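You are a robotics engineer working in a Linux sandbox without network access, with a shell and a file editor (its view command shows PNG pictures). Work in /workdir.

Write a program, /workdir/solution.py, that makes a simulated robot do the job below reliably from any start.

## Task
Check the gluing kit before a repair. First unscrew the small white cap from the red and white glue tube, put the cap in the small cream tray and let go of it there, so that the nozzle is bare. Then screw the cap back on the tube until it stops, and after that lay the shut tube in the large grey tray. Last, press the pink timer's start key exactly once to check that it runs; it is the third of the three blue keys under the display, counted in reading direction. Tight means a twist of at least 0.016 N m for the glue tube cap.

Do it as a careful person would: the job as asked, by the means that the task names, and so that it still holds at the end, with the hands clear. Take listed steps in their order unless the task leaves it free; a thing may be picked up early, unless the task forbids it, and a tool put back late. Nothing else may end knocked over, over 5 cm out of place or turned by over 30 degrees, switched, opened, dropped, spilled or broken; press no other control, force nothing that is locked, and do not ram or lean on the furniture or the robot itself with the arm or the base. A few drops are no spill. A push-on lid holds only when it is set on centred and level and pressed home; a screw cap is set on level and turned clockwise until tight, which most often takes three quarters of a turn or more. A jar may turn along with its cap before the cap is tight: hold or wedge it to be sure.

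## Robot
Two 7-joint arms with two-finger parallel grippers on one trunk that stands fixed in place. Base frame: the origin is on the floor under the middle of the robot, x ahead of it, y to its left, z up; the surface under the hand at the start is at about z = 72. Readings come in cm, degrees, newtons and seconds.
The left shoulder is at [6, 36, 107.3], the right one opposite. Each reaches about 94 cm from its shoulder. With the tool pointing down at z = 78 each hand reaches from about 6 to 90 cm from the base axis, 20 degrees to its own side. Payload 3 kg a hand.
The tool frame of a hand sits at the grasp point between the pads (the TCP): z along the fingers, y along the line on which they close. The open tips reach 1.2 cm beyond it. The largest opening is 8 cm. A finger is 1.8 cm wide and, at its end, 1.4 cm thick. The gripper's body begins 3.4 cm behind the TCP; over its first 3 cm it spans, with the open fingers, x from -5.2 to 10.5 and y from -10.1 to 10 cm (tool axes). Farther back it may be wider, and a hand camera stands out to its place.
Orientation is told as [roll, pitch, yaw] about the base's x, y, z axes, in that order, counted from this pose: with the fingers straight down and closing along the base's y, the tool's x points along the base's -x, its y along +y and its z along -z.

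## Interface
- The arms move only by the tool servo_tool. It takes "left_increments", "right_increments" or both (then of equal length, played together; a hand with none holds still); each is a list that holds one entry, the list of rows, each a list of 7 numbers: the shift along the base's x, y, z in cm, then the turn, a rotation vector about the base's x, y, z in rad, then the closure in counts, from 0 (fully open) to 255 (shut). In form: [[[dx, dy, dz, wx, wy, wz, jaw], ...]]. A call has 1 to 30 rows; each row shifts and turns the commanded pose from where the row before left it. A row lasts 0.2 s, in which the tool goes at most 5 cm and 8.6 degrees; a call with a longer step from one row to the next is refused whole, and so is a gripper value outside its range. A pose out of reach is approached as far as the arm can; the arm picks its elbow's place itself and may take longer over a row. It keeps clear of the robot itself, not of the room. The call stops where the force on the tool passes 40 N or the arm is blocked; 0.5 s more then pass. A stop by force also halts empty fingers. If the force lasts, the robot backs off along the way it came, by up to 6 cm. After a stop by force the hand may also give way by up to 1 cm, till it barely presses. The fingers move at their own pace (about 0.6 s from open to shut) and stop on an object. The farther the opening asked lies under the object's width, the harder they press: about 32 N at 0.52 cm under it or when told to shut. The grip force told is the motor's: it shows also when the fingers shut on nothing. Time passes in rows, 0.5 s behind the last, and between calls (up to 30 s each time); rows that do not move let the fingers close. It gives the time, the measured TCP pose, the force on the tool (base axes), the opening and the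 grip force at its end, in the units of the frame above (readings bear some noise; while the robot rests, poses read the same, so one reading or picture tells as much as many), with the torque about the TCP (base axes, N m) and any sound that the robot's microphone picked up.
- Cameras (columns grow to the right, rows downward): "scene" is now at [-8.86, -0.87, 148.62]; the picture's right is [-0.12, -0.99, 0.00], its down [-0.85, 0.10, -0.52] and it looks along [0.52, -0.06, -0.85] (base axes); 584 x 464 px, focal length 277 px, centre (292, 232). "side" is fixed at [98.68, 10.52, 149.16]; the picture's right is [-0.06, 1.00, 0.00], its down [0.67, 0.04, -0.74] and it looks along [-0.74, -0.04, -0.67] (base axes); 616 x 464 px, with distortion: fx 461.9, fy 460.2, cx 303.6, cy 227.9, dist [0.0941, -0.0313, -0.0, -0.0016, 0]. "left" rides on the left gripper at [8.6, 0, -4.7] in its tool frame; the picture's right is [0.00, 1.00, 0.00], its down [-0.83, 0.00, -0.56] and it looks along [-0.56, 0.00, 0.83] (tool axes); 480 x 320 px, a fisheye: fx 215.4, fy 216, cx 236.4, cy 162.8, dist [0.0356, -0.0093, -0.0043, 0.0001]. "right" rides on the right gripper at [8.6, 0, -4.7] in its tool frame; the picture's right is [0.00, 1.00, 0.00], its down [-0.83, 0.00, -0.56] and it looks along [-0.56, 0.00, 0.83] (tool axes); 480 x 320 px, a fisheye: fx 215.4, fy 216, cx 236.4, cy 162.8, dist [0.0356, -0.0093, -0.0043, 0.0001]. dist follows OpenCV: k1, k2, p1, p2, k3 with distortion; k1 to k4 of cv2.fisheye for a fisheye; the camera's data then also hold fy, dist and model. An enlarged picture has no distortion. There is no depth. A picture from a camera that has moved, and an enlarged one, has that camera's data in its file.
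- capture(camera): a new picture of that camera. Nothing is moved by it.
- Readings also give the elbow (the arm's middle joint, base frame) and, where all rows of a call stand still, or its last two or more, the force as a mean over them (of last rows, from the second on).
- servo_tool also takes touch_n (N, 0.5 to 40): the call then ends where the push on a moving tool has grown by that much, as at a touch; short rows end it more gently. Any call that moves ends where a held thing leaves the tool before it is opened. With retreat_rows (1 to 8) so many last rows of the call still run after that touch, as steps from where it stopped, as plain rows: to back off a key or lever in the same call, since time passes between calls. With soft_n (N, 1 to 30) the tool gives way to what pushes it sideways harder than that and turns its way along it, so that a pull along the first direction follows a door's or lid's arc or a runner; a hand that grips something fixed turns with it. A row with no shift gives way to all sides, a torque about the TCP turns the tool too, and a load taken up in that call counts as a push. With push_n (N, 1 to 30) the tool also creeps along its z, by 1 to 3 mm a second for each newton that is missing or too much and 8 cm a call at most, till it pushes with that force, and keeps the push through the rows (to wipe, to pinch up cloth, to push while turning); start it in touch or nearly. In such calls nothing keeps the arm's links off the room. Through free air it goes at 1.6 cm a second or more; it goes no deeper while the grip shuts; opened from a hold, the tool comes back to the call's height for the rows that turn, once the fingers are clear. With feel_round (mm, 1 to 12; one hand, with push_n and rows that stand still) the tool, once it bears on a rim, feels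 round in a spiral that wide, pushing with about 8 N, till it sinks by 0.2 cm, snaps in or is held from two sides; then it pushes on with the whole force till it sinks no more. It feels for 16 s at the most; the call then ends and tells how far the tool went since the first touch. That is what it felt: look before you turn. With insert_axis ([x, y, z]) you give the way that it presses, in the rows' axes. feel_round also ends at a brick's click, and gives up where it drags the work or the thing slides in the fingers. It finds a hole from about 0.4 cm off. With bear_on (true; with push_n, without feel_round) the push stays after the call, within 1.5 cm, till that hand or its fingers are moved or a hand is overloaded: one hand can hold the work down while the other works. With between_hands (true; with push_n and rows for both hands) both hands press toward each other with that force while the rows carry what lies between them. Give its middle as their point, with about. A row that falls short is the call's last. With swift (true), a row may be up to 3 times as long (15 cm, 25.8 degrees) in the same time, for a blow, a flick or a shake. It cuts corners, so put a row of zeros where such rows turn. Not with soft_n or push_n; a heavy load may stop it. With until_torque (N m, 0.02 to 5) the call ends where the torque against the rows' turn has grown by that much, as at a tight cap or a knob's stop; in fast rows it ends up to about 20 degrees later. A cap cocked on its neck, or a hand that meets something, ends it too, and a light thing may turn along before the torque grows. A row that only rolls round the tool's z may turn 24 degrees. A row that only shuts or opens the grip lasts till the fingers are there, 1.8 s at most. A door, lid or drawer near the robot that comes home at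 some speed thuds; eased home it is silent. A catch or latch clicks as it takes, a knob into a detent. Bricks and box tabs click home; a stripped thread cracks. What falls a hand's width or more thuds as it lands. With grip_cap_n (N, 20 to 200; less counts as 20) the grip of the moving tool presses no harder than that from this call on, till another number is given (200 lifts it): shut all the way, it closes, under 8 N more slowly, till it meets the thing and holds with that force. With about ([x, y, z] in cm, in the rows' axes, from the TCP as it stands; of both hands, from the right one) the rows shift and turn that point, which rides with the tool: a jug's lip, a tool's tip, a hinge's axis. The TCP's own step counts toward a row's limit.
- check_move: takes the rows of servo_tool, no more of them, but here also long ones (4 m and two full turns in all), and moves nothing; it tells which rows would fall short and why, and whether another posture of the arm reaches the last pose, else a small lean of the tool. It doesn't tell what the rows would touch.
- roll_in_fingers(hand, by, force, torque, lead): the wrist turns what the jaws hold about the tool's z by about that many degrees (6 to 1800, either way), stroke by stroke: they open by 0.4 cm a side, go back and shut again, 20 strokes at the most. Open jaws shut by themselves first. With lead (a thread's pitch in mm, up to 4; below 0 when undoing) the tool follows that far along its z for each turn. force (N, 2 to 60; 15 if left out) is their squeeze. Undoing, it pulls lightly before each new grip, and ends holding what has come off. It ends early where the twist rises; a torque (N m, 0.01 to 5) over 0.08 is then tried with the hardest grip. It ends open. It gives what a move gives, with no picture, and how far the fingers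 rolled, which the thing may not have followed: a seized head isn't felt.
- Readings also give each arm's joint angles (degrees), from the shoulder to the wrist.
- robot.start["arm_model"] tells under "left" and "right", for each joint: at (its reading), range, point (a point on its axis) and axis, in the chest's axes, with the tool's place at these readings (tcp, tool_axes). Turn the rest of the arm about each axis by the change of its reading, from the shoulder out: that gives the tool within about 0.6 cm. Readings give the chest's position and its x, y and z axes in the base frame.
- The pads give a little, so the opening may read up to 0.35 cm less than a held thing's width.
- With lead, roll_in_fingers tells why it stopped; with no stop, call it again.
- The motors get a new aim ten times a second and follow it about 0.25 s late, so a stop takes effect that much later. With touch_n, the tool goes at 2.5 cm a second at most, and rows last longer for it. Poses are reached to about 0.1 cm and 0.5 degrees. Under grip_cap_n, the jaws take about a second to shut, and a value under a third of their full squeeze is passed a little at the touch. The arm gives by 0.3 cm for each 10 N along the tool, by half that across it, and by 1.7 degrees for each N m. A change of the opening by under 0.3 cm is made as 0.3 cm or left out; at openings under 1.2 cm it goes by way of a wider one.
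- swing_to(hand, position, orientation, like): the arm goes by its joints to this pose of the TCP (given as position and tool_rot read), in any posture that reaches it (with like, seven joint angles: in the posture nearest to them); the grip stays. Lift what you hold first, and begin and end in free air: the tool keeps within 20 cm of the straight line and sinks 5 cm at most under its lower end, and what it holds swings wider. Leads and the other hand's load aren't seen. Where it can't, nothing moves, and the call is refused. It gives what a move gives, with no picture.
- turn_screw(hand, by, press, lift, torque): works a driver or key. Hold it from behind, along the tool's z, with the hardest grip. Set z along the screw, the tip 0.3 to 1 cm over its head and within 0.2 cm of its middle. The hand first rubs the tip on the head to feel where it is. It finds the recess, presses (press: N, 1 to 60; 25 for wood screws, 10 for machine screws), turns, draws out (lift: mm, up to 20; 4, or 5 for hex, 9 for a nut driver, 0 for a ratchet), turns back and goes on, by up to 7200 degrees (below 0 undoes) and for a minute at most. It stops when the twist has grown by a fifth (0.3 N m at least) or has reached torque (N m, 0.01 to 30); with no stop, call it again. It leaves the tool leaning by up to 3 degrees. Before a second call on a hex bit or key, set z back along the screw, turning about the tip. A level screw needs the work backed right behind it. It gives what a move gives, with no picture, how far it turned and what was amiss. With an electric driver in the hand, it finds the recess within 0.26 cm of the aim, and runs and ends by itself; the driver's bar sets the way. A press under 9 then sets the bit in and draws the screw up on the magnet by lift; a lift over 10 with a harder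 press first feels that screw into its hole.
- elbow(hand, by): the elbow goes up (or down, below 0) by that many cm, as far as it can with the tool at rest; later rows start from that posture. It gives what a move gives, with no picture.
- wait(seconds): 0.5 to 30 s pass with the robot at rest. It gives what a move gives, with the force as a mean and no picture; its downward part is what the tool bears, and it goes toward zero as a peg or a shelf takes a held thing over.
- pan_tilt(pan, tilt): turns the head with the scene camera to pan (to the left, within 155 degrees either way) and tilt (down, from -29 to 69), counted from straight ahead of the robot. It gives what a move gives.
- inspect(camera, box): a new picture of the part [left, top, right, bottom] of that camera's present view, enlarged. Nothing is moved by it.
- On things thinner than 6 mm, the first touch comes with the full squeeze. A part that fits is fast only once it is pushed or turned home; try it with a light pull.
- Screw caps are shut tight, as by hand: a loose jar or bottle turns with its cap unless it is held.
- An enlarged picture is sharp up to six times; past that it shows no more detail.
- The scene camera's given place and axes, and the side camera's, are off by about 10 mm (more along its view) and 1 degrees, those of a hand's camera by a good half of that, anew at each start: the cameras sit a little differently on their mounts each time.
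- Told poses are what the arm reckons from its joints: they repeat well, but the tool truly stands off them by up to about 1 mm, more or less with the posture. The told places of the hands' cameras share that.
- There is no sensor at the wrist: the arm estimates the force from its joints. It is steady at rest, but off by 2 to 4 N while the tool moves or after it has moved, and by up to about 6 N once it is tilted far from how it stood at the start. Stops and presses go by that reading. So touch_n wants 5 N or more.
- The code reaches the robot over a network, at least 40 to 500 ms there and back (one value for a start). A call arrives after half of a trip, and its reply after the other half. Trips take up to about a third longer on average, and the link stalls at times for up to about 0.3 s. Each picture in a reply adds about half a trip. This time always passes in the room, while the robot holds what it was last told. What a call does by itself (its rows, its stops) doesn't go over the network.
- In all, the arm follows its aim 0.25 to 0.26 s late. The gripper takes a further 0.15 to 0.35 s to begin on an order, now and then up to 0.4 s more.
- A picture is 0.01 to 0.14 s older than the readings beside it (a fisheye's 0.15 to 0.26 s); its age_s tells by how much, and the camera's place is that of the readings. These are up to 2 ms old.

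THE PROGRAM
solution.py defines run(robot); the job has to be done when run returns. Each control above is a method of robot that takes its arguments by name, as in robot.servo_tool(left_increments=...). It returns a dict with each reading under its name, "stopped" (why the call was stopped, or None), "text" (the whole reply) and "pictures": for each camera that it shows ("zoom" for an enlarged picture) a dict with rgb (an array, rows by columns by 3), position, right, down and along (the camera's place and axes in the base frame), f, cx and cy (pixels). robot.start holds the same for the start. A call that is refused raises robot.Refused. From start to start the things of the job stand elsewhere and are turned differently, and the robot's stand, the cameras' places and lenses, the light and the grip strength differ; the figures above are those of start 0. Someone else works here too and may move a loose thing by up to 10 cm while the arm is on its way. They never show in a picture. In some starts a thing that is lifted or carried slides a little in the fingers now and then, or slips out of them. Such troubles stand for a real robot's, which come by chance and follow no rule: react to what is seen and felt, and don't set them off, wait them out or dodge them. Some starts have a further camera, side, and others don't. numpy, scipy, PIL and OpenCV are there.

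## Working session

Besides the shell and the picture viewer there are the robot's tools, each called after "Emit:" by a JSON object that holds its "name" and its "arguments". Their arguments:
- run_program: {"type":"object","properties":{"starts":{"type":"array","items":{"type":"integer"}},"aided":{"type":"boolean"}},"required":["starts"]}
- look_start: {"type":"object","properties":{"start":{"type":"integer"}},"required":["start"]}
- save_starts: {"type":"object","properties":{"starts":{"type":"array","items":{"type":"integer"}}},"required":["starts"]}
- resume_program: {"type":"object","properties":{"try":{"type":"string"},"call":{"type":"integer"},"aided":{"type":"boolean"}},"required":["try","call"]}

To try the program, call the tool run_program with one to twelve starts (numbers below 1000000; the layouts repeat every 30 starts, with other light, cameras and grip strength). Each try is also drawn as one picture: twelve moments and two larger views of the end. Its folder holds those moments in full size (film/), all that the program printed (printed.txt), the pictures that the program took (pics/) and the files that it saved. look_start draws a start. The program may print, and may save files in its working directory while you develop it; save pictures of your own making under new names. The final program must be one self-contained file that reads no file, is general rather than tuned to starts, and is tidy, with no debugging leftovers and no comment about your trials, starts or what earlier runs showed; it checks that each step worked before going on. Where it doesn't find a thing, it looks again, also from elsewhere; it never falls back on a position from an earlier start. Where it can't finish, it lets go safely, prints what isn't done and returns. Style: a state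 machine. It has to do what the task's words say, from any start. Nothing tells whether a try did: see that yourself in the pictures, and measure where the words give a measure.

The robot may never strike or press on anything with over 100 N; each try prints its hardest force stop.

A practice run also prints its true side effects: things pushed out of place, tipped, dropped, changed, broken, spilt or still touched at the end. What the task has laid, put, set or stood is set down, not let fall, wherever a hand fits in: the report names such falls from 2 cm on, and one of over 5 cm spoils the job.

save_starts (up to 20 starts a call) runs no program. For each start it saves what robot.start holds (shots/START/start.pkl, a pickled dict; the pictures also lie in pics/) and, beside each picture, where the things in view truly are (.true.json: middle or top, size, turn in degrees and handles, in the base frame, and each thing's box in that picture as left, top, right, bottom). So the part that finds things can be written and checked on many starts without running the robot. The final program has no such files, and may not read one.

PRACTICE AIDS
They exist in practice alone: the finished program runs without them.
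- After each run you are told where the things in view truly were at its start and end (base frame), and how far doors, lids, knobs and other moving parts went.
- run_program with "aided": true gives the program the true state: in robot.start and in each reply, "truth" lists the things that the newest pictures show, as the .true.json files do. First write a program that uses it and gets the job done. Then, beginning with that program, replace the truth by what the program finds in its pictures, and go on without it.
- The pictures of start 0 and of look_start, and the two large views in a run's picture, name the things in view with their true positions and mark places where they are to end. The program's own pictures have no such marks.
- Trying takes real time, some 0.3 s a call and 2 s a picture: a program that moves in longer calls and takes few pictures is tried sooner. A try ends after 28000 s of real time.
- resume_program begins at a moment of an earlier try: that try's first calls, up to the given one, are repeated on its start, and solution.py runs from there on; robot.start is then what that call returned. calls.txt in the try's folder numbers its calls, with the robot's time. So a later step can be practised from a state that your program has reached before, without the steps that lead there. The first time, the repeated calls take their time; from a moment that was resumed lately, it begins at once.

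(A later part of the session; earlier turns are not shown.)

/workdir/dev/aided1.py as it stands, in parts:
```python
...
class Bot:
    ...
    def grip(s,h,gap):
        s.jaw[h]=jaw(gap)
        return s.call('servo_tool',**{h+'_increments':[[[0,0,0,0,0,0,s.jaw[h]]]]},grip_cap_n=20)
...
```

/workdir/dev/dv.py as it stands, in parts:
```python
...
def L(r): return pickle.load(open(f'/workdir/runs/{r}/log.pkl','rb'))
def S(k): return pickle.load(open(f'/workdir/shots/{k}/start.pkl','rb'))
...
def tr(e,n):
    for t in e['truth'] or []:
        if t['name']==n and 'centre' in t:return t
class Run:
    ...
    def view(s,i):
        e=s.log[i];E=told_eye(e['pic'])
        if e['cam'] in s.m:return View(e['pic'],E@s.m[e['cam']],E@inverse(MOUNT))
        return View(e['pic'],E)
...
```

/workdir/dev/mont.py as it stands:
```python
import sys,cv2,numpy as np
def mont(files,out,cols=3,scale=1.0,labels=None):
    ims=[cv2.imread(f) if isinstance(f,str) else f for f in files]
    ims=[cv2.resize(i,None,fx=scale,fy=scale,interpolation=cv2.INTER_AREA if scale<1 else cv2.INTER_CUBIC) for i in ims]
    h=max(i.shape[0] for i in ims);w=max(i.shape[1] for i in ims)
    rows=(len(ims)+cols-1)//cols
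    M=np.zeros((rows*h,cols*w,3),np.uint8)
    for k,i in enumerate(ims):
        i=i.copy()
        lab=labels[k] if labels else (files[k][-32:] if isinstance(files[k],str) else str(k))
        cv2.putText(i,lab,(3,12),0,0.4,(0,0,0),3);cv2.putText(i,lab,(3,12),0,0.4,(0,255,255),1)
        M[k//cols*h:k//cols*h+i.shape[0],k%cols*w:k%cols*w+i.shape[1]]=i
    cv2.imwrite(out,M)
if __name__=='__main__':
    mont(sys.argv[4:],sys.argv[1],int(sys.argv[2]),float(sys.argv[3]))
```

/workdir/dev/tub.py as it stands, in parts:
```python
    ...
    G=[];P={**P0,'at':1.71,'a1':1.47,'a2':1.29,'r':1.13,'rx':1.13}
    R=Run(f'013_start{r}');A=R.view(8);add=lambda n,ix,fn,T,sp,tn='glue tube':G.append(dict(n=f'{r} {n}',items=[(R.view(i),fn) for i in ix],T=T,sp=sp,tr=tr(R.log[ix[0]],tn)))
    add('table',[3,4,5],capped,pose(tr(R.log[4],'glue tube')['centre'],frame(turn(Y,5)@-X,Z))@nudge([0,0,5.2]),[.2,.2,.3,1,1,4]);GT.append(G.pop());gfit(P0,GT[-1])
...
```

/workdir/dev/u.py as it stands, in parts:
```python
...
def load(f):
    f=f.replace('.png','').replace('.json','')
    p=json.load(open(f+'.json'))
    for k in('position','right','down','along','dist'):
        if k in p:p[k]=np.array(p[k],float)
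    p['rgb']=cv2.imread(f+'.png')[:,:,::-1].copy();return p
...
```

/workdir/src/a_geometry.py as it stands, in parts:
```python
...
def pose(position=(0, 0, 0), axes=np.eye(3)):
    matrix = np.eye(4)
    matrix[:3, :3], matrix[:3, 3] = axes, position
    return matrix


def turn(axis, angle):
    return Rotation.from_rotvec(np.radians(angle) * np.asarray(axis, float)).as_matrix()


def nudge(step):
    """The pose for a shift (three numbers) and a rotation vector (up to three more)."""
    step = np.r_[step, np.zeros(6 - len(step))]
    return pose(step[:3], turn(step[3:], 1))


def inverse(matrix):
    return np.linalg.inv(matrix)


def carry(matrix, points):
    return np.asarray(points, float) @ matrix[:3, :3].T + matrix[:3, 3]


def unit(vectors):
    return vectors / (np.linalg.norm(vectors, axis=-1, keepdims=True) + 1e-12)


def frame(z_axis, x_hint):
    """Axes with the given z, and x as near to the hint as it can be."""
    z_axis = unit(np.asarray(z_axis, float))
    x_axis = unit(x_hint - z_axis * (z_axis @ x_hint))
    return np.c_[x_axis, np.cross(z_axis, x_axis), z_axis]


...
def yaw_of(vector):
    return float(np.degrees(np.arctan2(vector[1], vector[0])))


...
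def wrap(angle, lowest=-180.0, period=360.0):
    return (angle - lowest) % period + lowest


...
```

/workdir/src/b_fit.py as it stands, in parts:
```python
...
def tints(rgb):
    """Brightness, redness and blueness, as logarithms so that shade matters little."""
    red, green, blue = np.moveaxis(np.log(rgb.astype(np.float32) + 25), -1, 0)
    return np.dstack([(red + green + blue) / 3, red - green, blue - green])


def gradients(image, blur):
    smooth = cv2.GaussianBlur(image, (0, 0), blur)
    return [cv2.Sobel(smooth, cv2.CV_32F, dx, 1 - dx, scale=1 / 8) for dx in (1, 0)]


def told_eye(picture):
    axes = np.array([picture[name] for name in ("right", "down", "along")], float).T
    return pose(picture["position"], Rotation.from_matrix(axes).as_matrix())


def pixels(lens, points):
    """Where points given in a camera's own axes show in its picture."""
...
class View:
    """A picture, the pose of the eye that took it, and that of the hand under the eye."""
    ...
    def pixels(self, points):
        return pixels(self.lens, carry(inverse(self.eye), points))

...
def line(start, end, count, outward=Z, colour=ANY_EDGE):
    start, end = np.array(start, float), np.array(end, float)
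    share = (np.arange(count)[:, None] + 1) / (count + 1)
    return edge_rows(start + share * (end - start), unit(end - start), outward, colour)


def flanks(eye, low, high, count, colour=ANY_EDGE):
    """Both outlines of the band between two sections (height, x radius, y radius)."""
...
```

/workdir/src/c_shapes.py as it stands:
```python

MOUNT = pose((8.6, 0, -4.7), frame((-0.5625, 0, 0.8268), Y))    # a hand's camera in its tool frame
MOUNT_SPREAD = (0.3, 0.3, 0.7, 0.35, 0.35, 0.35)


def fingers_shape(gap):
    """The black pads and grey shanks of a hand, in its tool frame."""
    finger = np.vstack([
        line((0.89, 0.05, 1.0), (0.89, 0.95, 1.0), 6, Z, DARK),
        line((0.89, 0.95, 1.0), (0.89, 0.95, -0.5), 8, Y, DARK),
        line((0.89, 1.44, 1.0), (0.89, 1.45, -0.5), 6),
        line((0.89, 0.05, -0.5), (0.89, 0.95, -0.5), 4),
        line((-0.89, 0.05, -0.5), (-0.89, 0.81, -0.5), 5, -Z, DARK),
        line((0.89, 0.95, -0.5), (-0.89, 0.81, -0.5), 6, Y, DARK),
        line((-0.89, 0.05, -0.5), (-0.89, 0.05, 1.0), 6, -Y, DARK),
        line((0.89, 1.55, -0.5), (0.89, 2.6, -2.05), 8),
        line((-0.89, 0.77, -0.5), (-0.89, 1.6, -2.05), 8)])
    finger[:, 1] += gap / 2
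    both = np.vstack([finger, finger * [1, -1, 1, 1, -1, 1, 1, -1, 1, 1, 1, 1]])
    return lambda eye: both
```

View /workdir/v/m1.png

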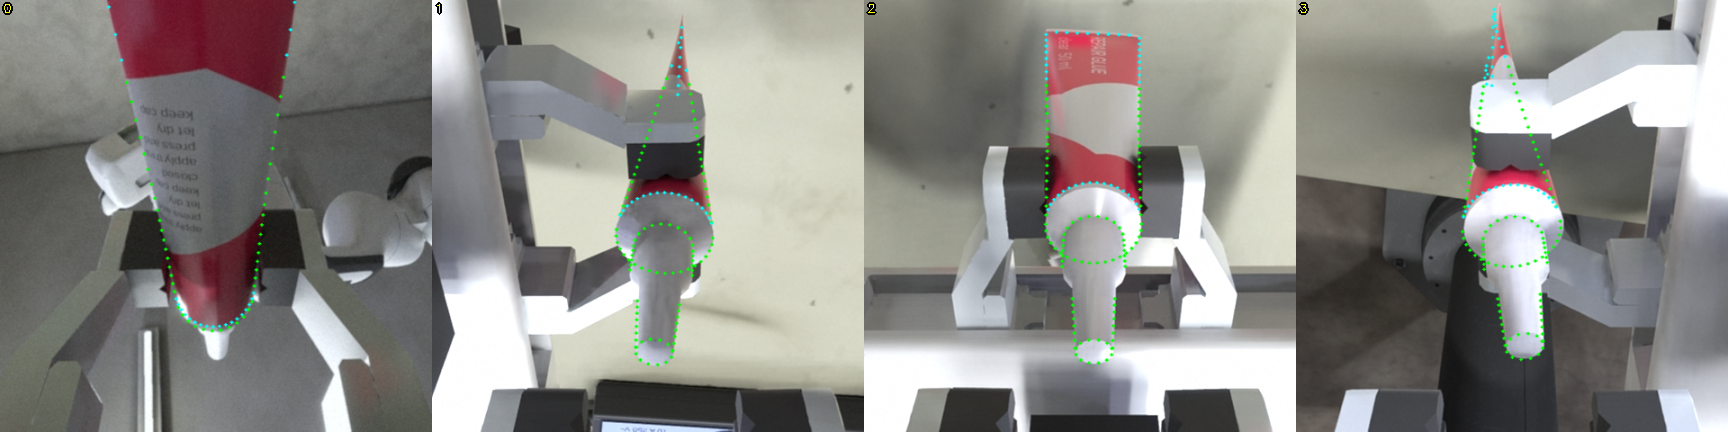

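```bash
cd /workdir; python3 - <<'E'
exec(open('/workdir/dev/dv.py').read())
def top(view,c,hx,hy,z,res):
    xs=c[0]-np.arange(-hx,hx,res);ys=c[1]-np.arange(-hy,hy,res)
    P=np.dstack([*np.meshgrid(xs,ys,indexing='ij'),np.full((len(xs),len(ys)),z)])
    uv=view.pixels(P.reshape(-1,3)).reshape(len(xs),len(ys),2).astype(np.float32)
    return cv2.remap(view.rgb,uv,None,cv2.INTER_LINEAR)
ims=[]
for r in(30,33,39,56):
    e=L(f'013_start{r}')[0];ims.append(top(View(e['pic'],told_eye(e['pic'])),[55,-5],35,60,73,.25)[:,:,::-1].copy())
for k in(0,2,4,5,7,8,11,13,17,19,22,28):
    p=S(k)['pictures']['scene'];ims.append(top(View(p,told_eye(p)),[55,-5],35,60,73,.25)[:,:,::-1].copy())
mont(ims,'v/m1.png',4,1)
E
```

```text
(no output)
```

View /workdir/v/m1.png

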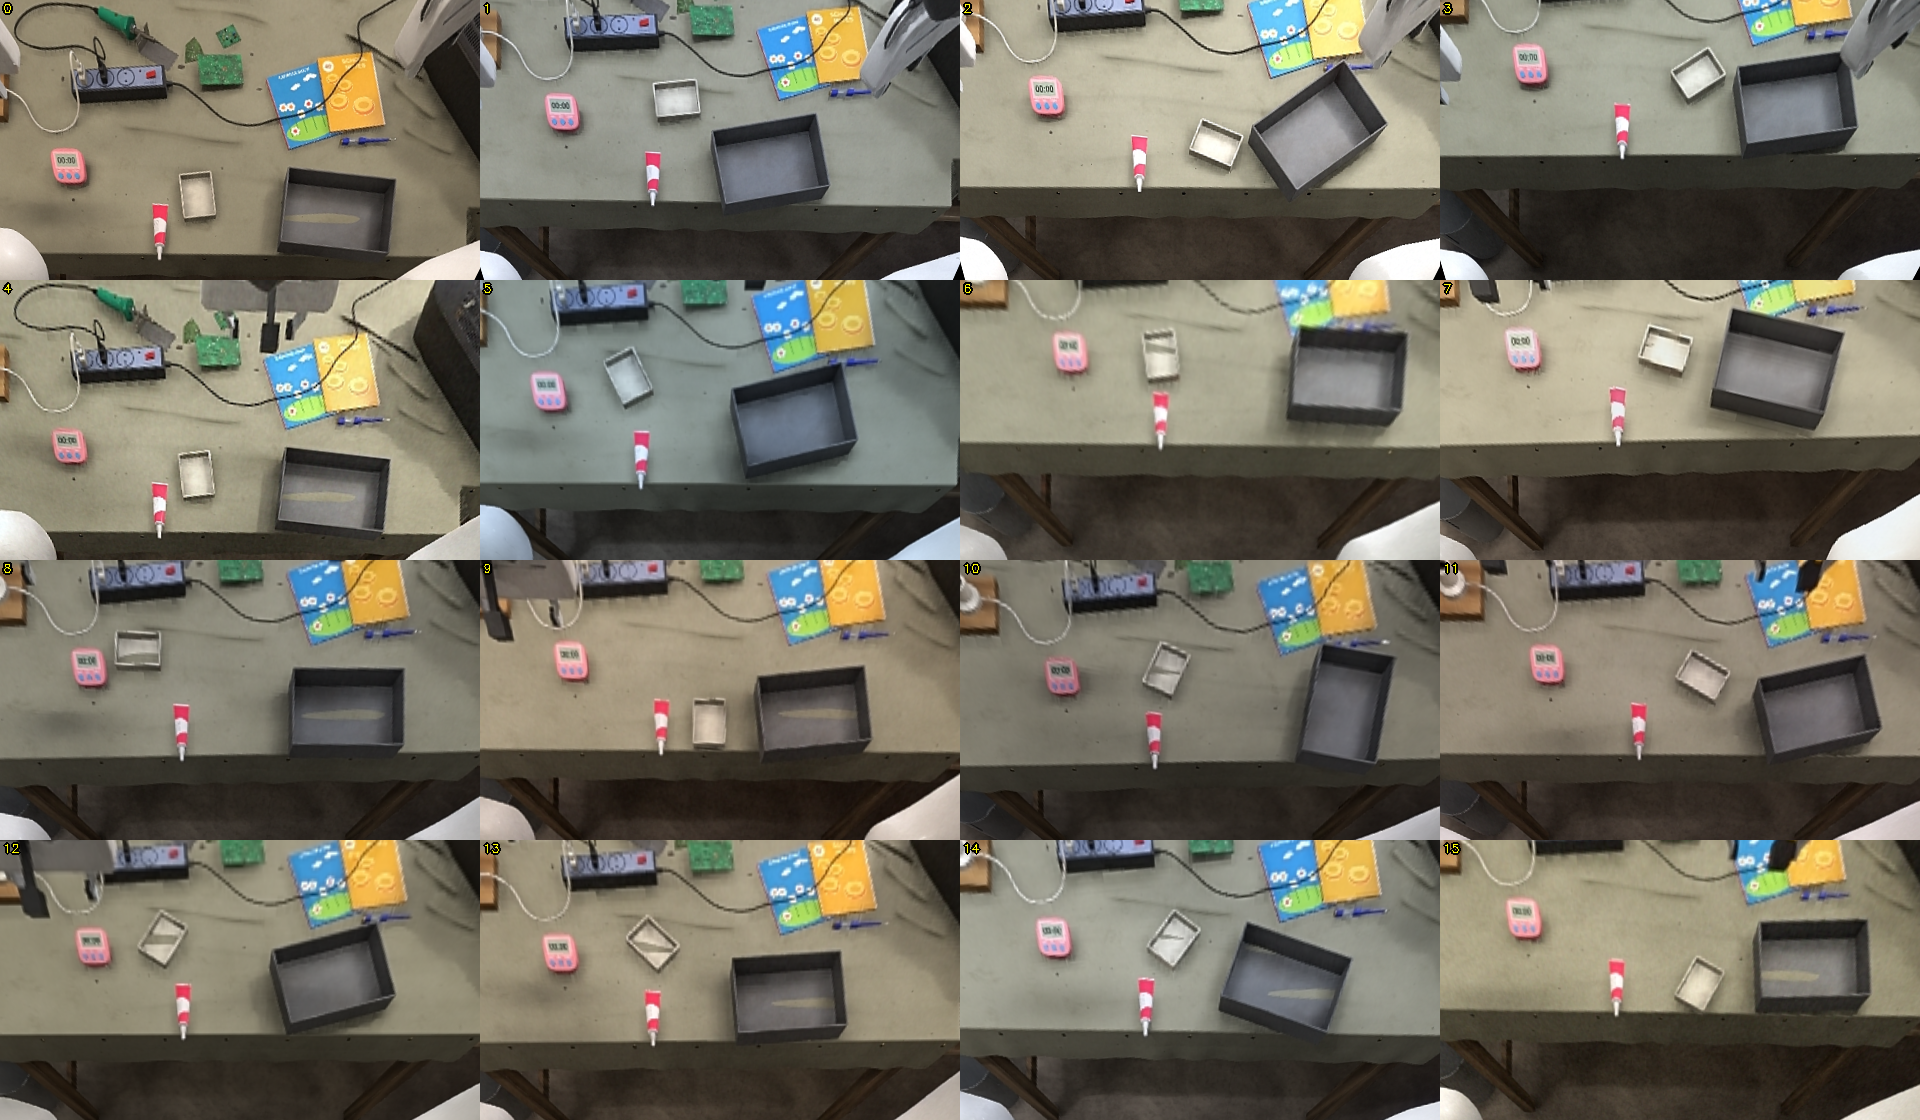

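```bash
cd /workdir; python3 - <<'E'
exec(open('/workdir/dev/dv.py').read())
for r,ix in((39,(1,3,8,10,12,17,37,42)),(30,(3,8,12))):
  log=L(f'013_start{r}')
  for i in ix:
    s=log[i]['state']
    for h in(('left','right') if i==1 else (log[i]['cam'],)):print(r,i,h,s[h+'_position'],s[h+'_tool_rot'],s[h+'_joint angles'],s[h+" joints allow a turn about the tool's z of"])
m=S(0)['arm_model']
for h in('left','right'):print(h,[j['range'] for j in m[h]['joints']] if 'joints' in m[h] else m[h])
ims=[]
for r in(33,39,56):
    R=Run(f'013_start{r}')
    for i in(41,42):
        w=R.view(i);k=np.array(tr(R.log[i],'timer second key')['handles'][0]);T=pose(k,turn(Y,-26))
        xs=-np.arange(-7.5,2.5,.025);ys=-np.arange(-5,5,.025)
        P=np.dstack([*np.meshgrid(xs,ys,indexing='ij'),np.full((400,400),-.3)]).reshape(-1,3)
        uv=w.pixels(carry(T,P)).reshape(400,400,2).astype(np.float32);im=cv2.remap(w.rgb,uv,None,1)[:,:,::-1].copy()
        for a in range(20,400,40):
            for b in range(0,400,40):cv2.circle(im,(b,a),1,(0,255,0),-1)
        ims.append(im)
mont(ims,'v/m1.png',3,1.2)
E
```

```text
39 1 left [41.94, 39.99, 98.03] [0.0, 0.0, -0.1] [-1.4, -25.4, -5.3, 159.2, -3.1, 46.2, -4.1] [250.0, -170.0]
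39 1 right [41.95, -32.02, 104.0] [0.0, -0.1, 40.2] [10.1, -31.4, -3.7, 154.2, -2.3, 57.2, -32.1] [200.0, -230.0]
39 3 right [45.74, 9.99, 86.42] [0.1, 0.0, -179.9] [36.5, 27.2, 13.0, 114.5, -9.5, 39.3, -124.6] [280.0, -110.0]
39 8 right [54.85, 8.03, 89.08] [-90.4, -89.8, -169.3] [-8.9, 50.2, 39.6, 108.4, 83.2, 60.2, -151.9] [270.0, -60.0]
39 10 left [54.7, 8.46, 97.03] [0.0, -0.1, 9.7] [6.8, 9.6, 23.2, 123.0, -5.2, 48.1, 42.8] [280.0, -70.0]
39 12 left [54.72, 8.47, 97.0] [-0.1, 0.0, -170.4] [-8.1, 11.5, 38.5, 122.7, -9.6, 48.8, -134.2] [100.0, -250.0]
39 17 left [54.18, -8.91, 84.12] [-0.1, 0.0, -0.1] [28.9, 37.3, 15.4, 101.8, -13.6, 42.6, 51.2] [280.0, -100.0]
39 37 right [53.58, -32.64, 92.03] [0.1, -5.2, 125.9] [12.0, 3.1, -8.9, 139.1, 7.3, 40.9, -128.4] [240.0, -80.0]
39 42 left [60.32, 29.81, 78.74] [-0.1, -0.1, -89.7] [-10.8, 30.2, 15.6, 126.1, -17.9, 25.8, -70.8] [160.0, -240.0]
30 3 right [30.84, 14.98, 86.47] [0.2, 0.1, 180.0] [62.0, 21.1, 2.0, 123.6, -1.6, 35.4, -114.8] [270.0, -130.0]
30 8 right [39.81, 8.09, 88.97] [-55.8, -89.7, 156.2] [24.6, 28.5, 9.1, 133.3, 109.9, 79.1, -164.5] [280.0, -40.0]
30 12 left [39.72, 8.68, 96.94] [0.1, -0.1, -170.0] [24.3, -11.1, 14.9, 147.3, 4.3, 43.4, -134.2] [80.0, -290.0]
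left {'at': [-10.24, -11.21, 2.16, 139.58, 0.48, 51.59, -8.52], 'range': [[-164.0, 164.0], [-99.0, 99.0], [-164.0, 164.0], [6.0, 174.0], [-164.0, 164.0], [-33.0, 179.0], [-209.0, 119.0]], 'point': [[6.0, 36.0, 0.0], [6.0, 36.0, 0.0], [-0.04, 34.91, 31.0], [7.97, 36.04, 32.6], [42.82, 41.14, 15.23], [42.82, 41.14, 15.23], [51.53, 42.44, 4.53]], 'axis': [[0.0, 0.0, -1.0], [-0.1777, 0.9841, 0.0], [0.1913, 0.0345, -0.9809], [-0.1412, 0.99, 0.0073], [-0.7754, -0.1152, 0.6208], [-0.1464, 0.9892, 0.0007], [-0.0005, -0.0008, 1.0]], 'slides': [False, False, False, False, False, False, False], 'tcp': [51.54, 42.45, -5.47], 'tool_axes': [[-1.0, 0.0017, -0.0005], [0.0017, 1.0, 0.0008], [0.0005, 0.0008, -1.0]]}
right {'at': [29.69, -2.06, 4.47, 131.88, 0.21, 50.15, 34.05], 'range': [[-164.0, 164.0], [-99.0, 99.0], [-164.0, 164.0], [6.0, 174.0], [-164.0, 164.0], [-33.0, 179.0], [-209.0, 119.0]], 'point': [[6.0, -36.0, 0.0], [6.0, -36.0, 0.0], [5.01, -36.56, 31.58], [11.84, -31.93, 31.87], [40.65, -12.45, 13.62], [40.65, -12.45, 13.62], [47.94, -7.53, 2.92]], 'axis': [[0.0, 0.0, 1.0], [-0.4952, 0.8688, 0.0], [-0.0312, -0.0178, 0.9994], [-0.5613, 0.8276, -0.0028], [0.6366, 0.4296, -0.6404], [-0.5594, 0.8289, 0.0], [0.0004, 0.0003, -1.0]], 'slides': [False, False, False, False, False, False, False], 'tcp': [47.95, -7.53, -7.08], 'tool_axes': [[-1.0, 0.0006, -0.0004], [0.0006, 1.0, 0.0003], [0.0004, 0.0003, -1.0]]}
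```

View /workdir/v/m1.png

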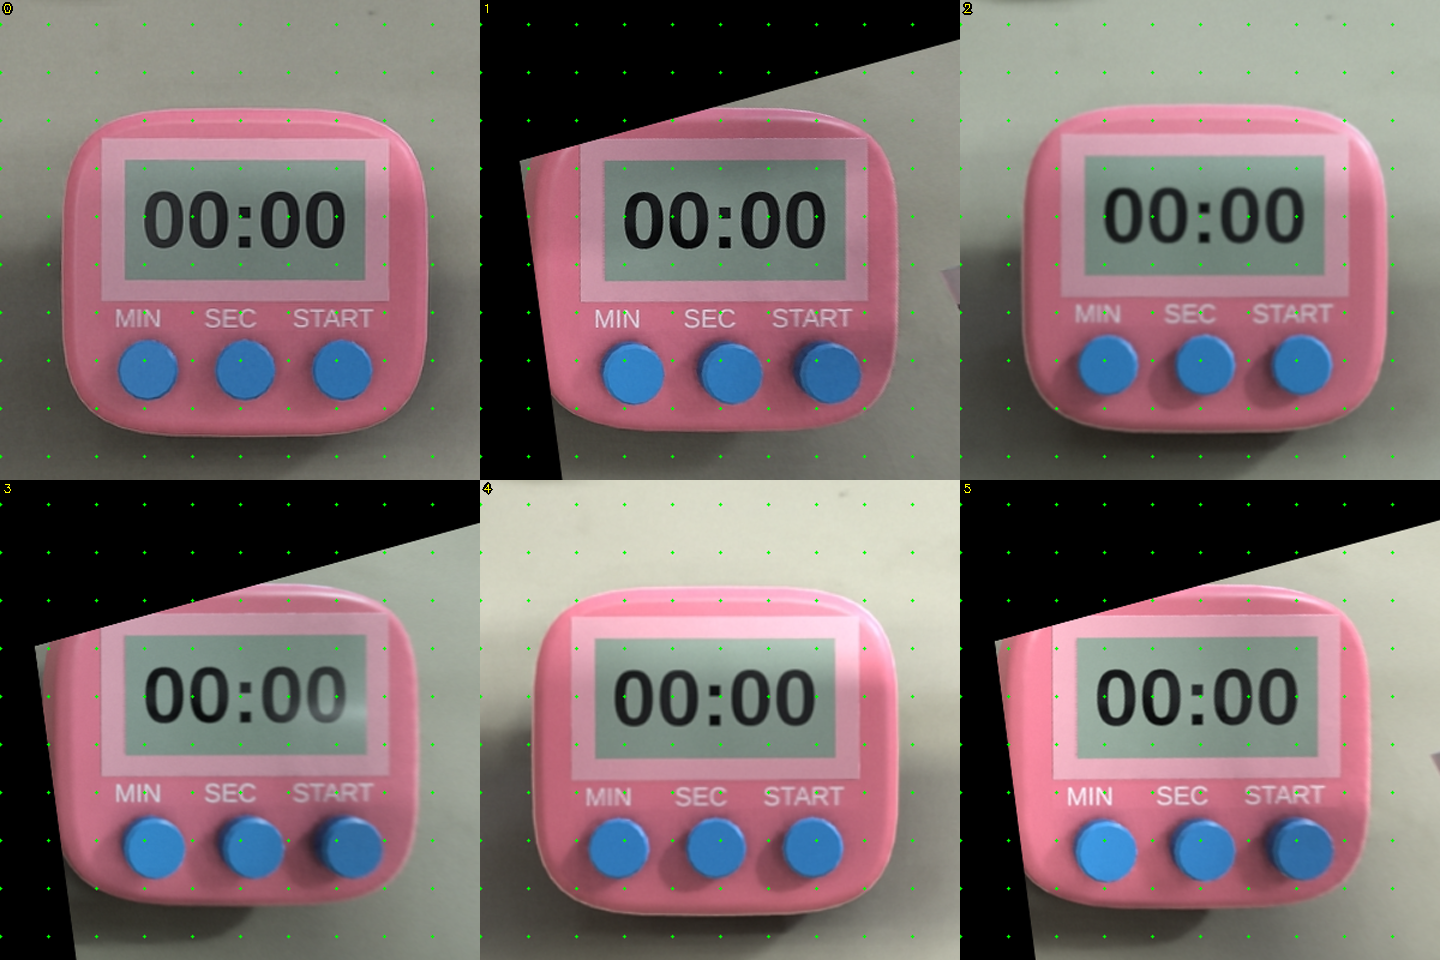

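```bash
cd /workdir; cat >> src/c_shapes.py <<'E'

# The tube's frame lies on the top of its neck, with z along the nozzle and y along the
# crimp.  The cap's frame lies in its mouth, with z toward its tip.
TUBE_LENGTH = 12.2      # from the top of the neck to the end of the crimp
CAP_LENGTH = 3.125
CAP_HOME = -0.62        # the height of the mouth of a tight cap


def cap_shape(eye):
    rows = [flanks(eye, (0, 0.67, 0.67), (1.0, 0.67, 0.67), 6),
            flanks(eye, (1.7, 0.43, 0.43), (CAP_LENGTH, 0.34, 0.34), 8)]
    rows.append(arc(eye, CAP_LENGTH, 0.34, 12) if eye[2] > CAP_LENGTH
                else arc(eye, CAP_LENGTH, 0.34, 6, (-85, 85)))
    rows.append(mouth_shape(eye) if eye[2] < -1 else arc(eye, 0, 0.67, 10, (-85, 85)))
    return np.vstack(rows)


def mouth_shape(eye):
    return np.vstack([arc(eye, 0, 0.67, 18), arc(eye, 0, 0.505, 18, colour=DARK)])


def tight_cap_shape(eye):
    rows = cap_shape(eye - CAP_HOME * Z)
    rows[:, 2] += CAP_HOME
    return rows


def nozzle_shape(eye):
    return np.vstack([arc(eye, -0.62, 0.46, 8, (-80, 80)), arc(eye, 0, 0.46, 8, (100, 260)),
                      flanks(eye, (-0.62, 0.46, 0.46), (0, 0.46, 0.46), 3),
                      flanks(eye, (0.4, 0.17, 0.17), (1.8, 0.075, 0.075), 8)])


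def tube_shape(eye, gripped=False):
    """The body and shoulder of the tube, which is narrower in a grip."""
    narrow, shoulder = (0.865, (1.13, 1.095)) if gripped else (1.0, (1.2, 1.2))
    crimp, red, label = (-11.95, 0.07, 1.98 * narrow), (-8, 0.46, 1.7 * narrow), (-4.6, 0.79, 1.45 * narrow)
    oval = np.array([*shoulder, 1] * 2 + [1] * 6)
    far_side = (80, 280) if eye[2] > 3 else (-70, 70)
    return np.vstack([flanks(eye, crimp, red, 8, RED), flanks(eye, red, label, 8),
                      flanks(eye, label, (-1.2, *shoulder), 10),
                      line((0, -crimp[2], crimp[0]), (0, crimp[2], crimp[0]), 8, -Z, RED),
                      arc(eye, -1.2, 1, 16, (-75, 75), Z, RED) * oval,
                      arc(eye, -1.03, 1, 16, far_side) * oval])


def gripped_tube_shape(eye):
    return tube_shape(eye, gripped=True)


def rectangle(length, width, height, count, colour=ANY_EDGE):
    corners = np.array([(1, 1), (-1, 1), (-1, -1), (1, -1), (1, 1)]) * (length / 2, width / 2)
    corners = np.c_[corners, np.full(5, height)]
    return np.vstack([line(a, b, count, unit((a + b) * (1, 1, 0)), colour)
                      for a, b in zip(corners, corners[1:])])


def tray_shape(length, width, height):
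    rim = np.vstack([rectangle(length, width, height, 10),
                     rectangle(length - 1, width - 1, height, 10)])
    return lambda eye: rim


# The timer's frame lies on its middle key, with x up its face and z out of it.
TIMER_SLOPE = 26.0
START_KEY = np.array([0, -2.0, 0])
DISPLAY = np.array([3.12, 0, -0.22])


def timer_shape(eye):
    parts = [(arc(eye, -0.05, 0.61, 10, colour=BLUE), (0, y, 0)) for y in (-2, 0, 2)]
    parts += [(rectangle(2.5, 5.0, 0, 6, BLUE), DISPLAY),
              (np.vstack([line((0, y, -0.6), (4, y, -0.6), 8, np.sign(y) * Y, RED)
                          for y in (-3.85, 3.85)]), (0, 0, 0))]
    return np.vstack([rows + np.r_[place, np.zeros(9)] for rows, place in parts])

E
cat > src/d_search.py <<'E'

# ----------------------------------------------------------------- searching

TABLE = 72.0


@dataclass(frozen=True)
class Thing:
    """How a thing looks when it rests on the table."""
    name: str
    shape: object
    rest: np.ndarray        # the pose of its shape, from the spot of the table under its middle
    level: float            # the height over the table of most of its outline
    radius: float
    period: float           # the turn after which it looks the same
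    spread: tuple           # how far the fit may stray from what the search gave
    looks_right: object     # a test of its colours

    def at(self, x, y, yaw):
        return pose((x, y, TABLE), turn(Z, yaw)) @ self.rest

    def spot(self, placed):
        """The point of the table under the middle of the thing, and its yaw."""
        on_table = placed @ inverse(self.rest)
        return np.r_[on_table[:2, 3], TABLE], yaw_of(on_table[:3, 0])


def colour_at(view, placed, points):
    """The median tints at some points of a thing; not a number if they are out of view."""
    spots = np.rint(view.pixels(carry(placed, points))).astype(int)
    spots = spots[((spots >= 0) & (spots < view.rgb.shape[1::-1])).all(axis=1)]
    if len(spots) < len(points) / 4:
        return np.full(3, np.nan)
    return np.median(tints(view.rgb[None, spots[:, 1], spots[:, 0]])[0], axis=0)


def patch(xs, ys, zs):
    return np.array(np.meshgrid(xs, ys, zs), float).reshape(3, -1).T


def tray_colour(view, placed, length, width, height):
    """The tints inside a tray, less those of the table round it."""
    inside = patch(np.linspace(-0.4, 0.4, 9) * length, np.linspace(-0.4, 0.4, 7) * width, [height])
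    round_it = rectangle(length + 3 + height, width + 3 + height, 0, 12)[:, :3]
    return colour_at(view, placed, inside) - colour_at(view, placed, round_it)


def is_cream(view, placed):
    bright, red, blue = tray_colour(view, placed, 11, 8, 1.8)
    return bright > -0.3 and abs(red) < 0.12 and -0.08 < blue < 0.25


def is_grey(view, placed):
    bright, red, blue = tray_colour(view, placed, 26, 18, 5)
    return bright < 0.15 and abs(red) < 0.15 and -0.03 < blue < 0.4


def is_red_and_white(view, placed):
    tail, label = (colour_at(view, placed, patch([0], [-0.4, 0, 0.4], np.linspace(low, high, 5)))
                   for low, high in ((-11.3, -9), (-6.3, -4.8)))
    return tail[1] > 0.3 and label[1] < 0.5 * tail[1]


def is_pink_and_blue(view, placed):
    keys = colour_at(view, placed, patch([-0.2, 0.2], [-2, 0, 2], [0]))
    face = colour_at(view, placed, patch([-0.8, 0, 0.8], [-3.1, -1, 1, 3.1], [-0.2]))
    return face[1] > 0.1 and keys[2] > 0 and keys[1] < face[1] - 0.2


def is_white(view, placed):
    body = colour_at(view, placed, patch([-0.15, 0.15], [-0.15, 0.15], np.linspace(0.4, 2.8, 7)))
    bright, red, blue = body - colour_at(view, placed, patch([-1.6, 1.6], [-1.6, 1.6], [0, 1, 2, 3]))
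    return bright > -0.45 and abs(red) < 0.15 and -0.08 < blue < 0.3


FLAT = (0.5, 0.5, 0.2, 1.5, 1.5, 3)
TUBE = Thing("glue tube", tube_shape, pose((5.2, 0, 1.27), frame(turn(Y, -5) @ X, Z)),
             0.7, 7.5, 360, (0.2, 0.4, 0.5, 3, 1.5, 4), is_red_and_white)
CREAM_TRAY = Thing("cream tray", tray_shape(11, 8, 1.8), pose(), 1.8, 6.8, 180, FLAT, is_cream)
GREY_TRAY = Thing("grey tray", tray_shape(26, 18, 5), pose(), 5.0, 15.8, 180, FLAT, is_grey)
TIMER = Thing("timer", timer_shape, pose((-2.6, 0, 2.35), turn(Y, -TIMER_SLOPE)),
              3.0, 4.5, 360, (0.4, 0.4, 0.3, 1, 1, 4), is_pink_and_blue)
STANDING_CAP = Thing("standing cap", cap_shape, pose((0, 0, 0.3)),
                     1.8, 1.8, 1, (0.15, 0.15, 0.25, 3, 3), is_white)
LYING_CAP = Thing("lying cap", cap_shape, pose((-1.55, 0, 0.8), frame(turn(Y, 4) @ X, Z)),
                  0.7, 1.8, 360, (0.2, 0.15, 0.15, 6, 4), is_white)


def search(view, thing, centre, half_size, keep=6):
    """The most likely poses of a thing near a point, from a top view of the picture."""
    cell = float(np.clip(thing.radius / 22, 0.08, 0.4))
    margin = int(1.4 * thing.radius / cell) + 2
    xs, ys = (middle + np.arange(-half, half + 1) * cell for middle, half
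              in zip(centre, (np.broadcast_to(half_size, 2) / cell).astype(int) + margin))
    level = TABLE + thing.level
    grid = view.pixels(patch(xs, ys, [level])).reshape(len(ys), len(xs), 2).astype(np.float32)
    gx, gy = gradients(tints(cv2.remap(view.rgb, grid, None, cv2.INTER_LINEAR,
                                       borderMode=cv2.BORDER_REPLICATE)), 1.0)
    seen = ((grid > 0) & (grid < view.rgb.shape[1::-1])).all(axis=2)
    plain = ((gx + 1j * gy) ** 2).sum(axis=2)
    red = gx[..., 1] + 1j * gy[..., 1]
    plain, red = (cv2.GaussianBlur(np.dstack([f.real, f.imag]) * seen[..., None], (0, 0), 1.0)
                  for f in (plain / (abs(plain) + 0.02 ** 2), red / np.hypot(abs(red), 0.05)))

    steps = max(1, round(np.radians(thing.period) * thing.radius / cell / 4))
    best = np.full((len(ys) - 2 * margin, len(xs) - 2 * margin), -1.0, np.float32)
    best_yaw, eye = np.zeros_like(best), view.eye[:3, 3]
    for yaw in np.arange(steps) * thing.period / steps:
        placed = thing.at(centre[0], centre[1], yaw)
        rows = thing.shape(carry(inverse(placed), eye))

        def cast(points):
            rays = carry(placed, points) - eye
            flat = eye + rays * (level - eye[2]) / rays[:, 2:] - centre
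            return (flat[:, 0] + 1j * flat[:, 1]) / cell

        spots = cast(rows[:, :3])
        normals = 1j * (cast(rows[:, :3] + 0.01 * rows[:, 3:6]) - spots)
        way_out = cast(rows[:, :3] + 0.01 * rows[:, 6:9]) - spots
        normals *= np.sign((normals.conj() * way_out).real + 1e-12) / abs(normals)
        score = np.zeros_like(best)
        for spot, normal, redness in zip(spots, normals, rows[:, 10]):
            column, row = (int(np.clip(round(v), -margin, margin)) + margin
                           for v in (spot.real, spot.imag))
            field, wanted = (red, -2 * redness * normal) if redness else (plain, normal ** 2)
            window = field[row:row + best.shape[0], column:column + best.shape[1]]
            score += float(wanted.real) * window[..., 0] + float(wanted.imag) * window[..., 1]
        score /= len(rows)
        best_yaw[score > best] = yaw
        best = np.maximum(best, score)

    found = []
    for _ in range(3 * keep):
        row, column = np.unravel_index(best.argmax(), best.shape)
        placed = thing.at(xs[column + margin], ys[row + margin], best_yaw[row, column])
        if len(found) < keep and thing.looks_right(view, placed):
            found.append((float(best[row, column]), placed))
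        cv2.circle(best, (int(column), int(row)), int(0.4 * thing.radius / cell), -1, -1)
    return found


def refine(views, shape, placed, spread, search=True):
    """Fit a shape to some views; the pose, and the share of its outline that was found."""
    seen_from = [inverse(view.eye) @ placed for view in views]
    step, shares = fit(lambda step: [(view, shape, start @ nudge(step))
                                     for view, start in zip(views, seen_from)], spread, search)
    return placed @ nudge(step), float(shares.mean())

E
sed -i '1i from dataclasses import dataclass\n' src/a_geometry.py
cat > dev/t_search.py <<'E'
exec(open('/workdir/dev/dv.py').read())
import json
N={'glue tube':(TUBE,-90),'screw tray':(CREAM_TRAY,0),'scrap tray':(GREY_TRAY,0),'pink kitchen timer':(TIMER,90)}
res={n:[] for n in N}
for k in range(30):
    p=S(k)['pictures']['scene'];w=View(p,told_eye(p));T=json.load(open(glob.glob(f'/workdir/shots/{k}/pics/*scene.true.json')[0]));T=T if isinstance(T,list) else T['things']
    for n,(th,dy) in N.items():
        t=[t for t in T if t['name']==n and 'centre' in t]
        if not t:continue
        t=t[0];t0=time.time();f=search(w,th,np.array([55,-5,72.]),(30,50));dt=time.time()-t0
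        if not f:print(k,n,'none');continue
        c,y=th.spot(f[0][1]);e=np.linalg.norm(c[:2]-t['centre'][:2]);ey=wrap(y-t['yaw']-dy,-th.period/2,th.period)
        pl,sh=refine([w],th.shape,f[0][1],th.spread)
        col=tray_colour(w,f[0][1],*t['size']) if 'tray' in n else np.zeros(3)
        res[n].append([e,ey,f[0][0],f[1][0] if len(f)>1 else 0,sh,dt,*col])
        if e>5 or abs(ey)>12:print(k,n,np.array(res[n][-1]))
for n in N:print(n,len(res[n]),'\n',np.min(res[n],0),'\n',np.median(res[n],0),'\n',np.max(res[n],0))
T=json.load(open(glob.glob(f'/workdir/shots/0/pics/*scene.true.json')[0]));T=T if isinstance(T,list) else T['things']
print([(t['name'],t['centre'],t.get('size'),t.get('yaw')) for t in T if 'centre' in t and (t.get('size',[0,0,0])[2]>5.5 or t['name']=='glue tube')])
E
python3 dev/t_search.py
```

```text
1 scrap tray [  7.28  -89.      0.398   0.394   0.482   0.162  -0.072  -0.013   0.104]
2 pink kitchen timer none
3 screw tray [ 31.288 -86.412   0.722   0.691   0.62    0.149   0.155   0.12    0.128]
3 scrap tray [ 18.121 -83.581   0.493   0.392   0.488   0.183   0.092   0.004  -0.015]
3 pink kitchen timer none
4 pink kitchen timer none
5 screw tray [ 35.904 -60.412   0.688   0.65    0.63    0.154   0.156   0.022   0.144]
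5 pink kitchen timer none
6 scrap tray [87.153 80.903  0.396  0.361  0.422  0.178 -0.016  0.005 -0.004]
6 pink kitchen timer [ 3.949 20.571  0.441  0.     0.119  0.489  0.     0.     0.   ]
7 scrap tray [ 7.256 -7.71   0.432  0.424  0.451  0.169 -0.464 -0.012  0.087]
7 pink kitchen timer none
8 pink kitchen timer none
9 pink kitchen timer none
10 pink kitchen timer none
11 scrap tray [ 28.194 -57.677   0.39    0.389   0.441   0.174   0.042  -0.002   0.005]
11 pink kitchen timer none
12 scrap tray [24.438 -3.903  0.423  0.409  0.461  0.183 -0.305  0.086 -0.018]
12 pink kitchen timer none
13 scrap tray [18.062  1.516  0.516  0.443  0.441  0.182  0.072 -0.001 -0.017]
14 pink kitchen timer none
16 scrap tray [ 8.501 -1.903  0.428  0.405  0.448  0.163 -0.015 -0.012  0.084]
16 pink kitchen timer none
17 pink kitchen timer none
18 scrap tray [51.338  3.097  0.409  0.399  0.471  0.166 -0.233  0.049 -0.004]
18 pink kitchen timer none
19 scrap tray [21.058 16.323  0.392  0.372  0.389  0.166  0.068 -0.007  0.007]
19 pink kitchen timer none
20 scrap tray [22.777  2.516  0.434  0.392  0.381  0.165  0.054  0.    -0.013]
21 scrap tray [ 7.368  1.806  0.486  0.408  0.516  0.16  -0.009 -0.024  0.131]
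23 scrap tray [ 6.888  1.581  0.468  0.419  0.58   0.161  0.056 -0.017  0.131]
23 pink kitchen timer [5.156 0.    1.142 0.414 0.375 0.477 0.    0.    0.   ]
25 pink kitchen timer none
26 scrap tray [65.126 82.     0.525  0.461  0.501  0.163 -0.245  0.039 -0.013]
27 scrap tray [9.886 6.29  0.416 0.4   0.47  0.17  0.022 0.    0.062]
27 pink kitchen timer none
28 scrap tray [ 30.201 -74.581   0.47    0.424   0.445   0.162  -0.027  -0.01    0.065]
28 pink kitchen timer none
29 scrap tray [ 10.155 -90.      0.436   0.408   0.569   0.164   0.003  -0.019   0.077]
glue tube 30 
 [ 0.518 -5.143  0.751  0.     0.339  0.273  0.     0.     0.   ] 
 [ 1.51  -5.143  0.811  0.606  0.408  0.288  0.     0.     0.   ] 
 [4.755 5.143 0.879 0.759 0.469 0.333 0.    0.    0.   ]
screw tray 29 
 [  0.102 -86.412   0.534   0.41    0.58    0.13    0.054  -0.011   0.028] 
 [1.464 0.706 0.672 0.489 0.667 0.142 0.25  0.003 0.051] 
 [35.904  7.118  0.755  0.703  0.774  0.168  0.327  0.12   0.144]
scrap tray 29 
 [  0.721 -90.      0.39    0.361   0.381   0.159  -0.464  -0.024  -0.018] 
 [ 7.28  -0.516  0.493  0.409  0.516  0.166 -0.016 -0.013  0.098] 
 [87.153 82.     0.895  0.607  0.883  0.193  0.13   0.086  0.131]
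pink kitchen timer 12 
 [0.21  0.    0.441 0.    0.119 0.459 0.    0.    0.   ] 
 [1.381 5.143 1.132 0.    0.376 0.479 0.    0.    0.   ] 
 [ 5.156 20.571  1.329  0.5    0.498  0.528  0.     0.     0.   ]
[('glue tube', [33.0, 14.9, 72.8], [3.8, 2.3, 14.2], -90.0), ('test lamp plug', [68.4, 33.0, 76.5], [1.5, 3.5, 5.9], -86.0), ('soldering iron plug', [68.8, 28.0, 76.5], [1.5, 3.5, 5.9], -86.0), ('test lamp holder', [67.0, 60.0, 75.1], [13.0, 13.0, 6.2], -90.0)]
```

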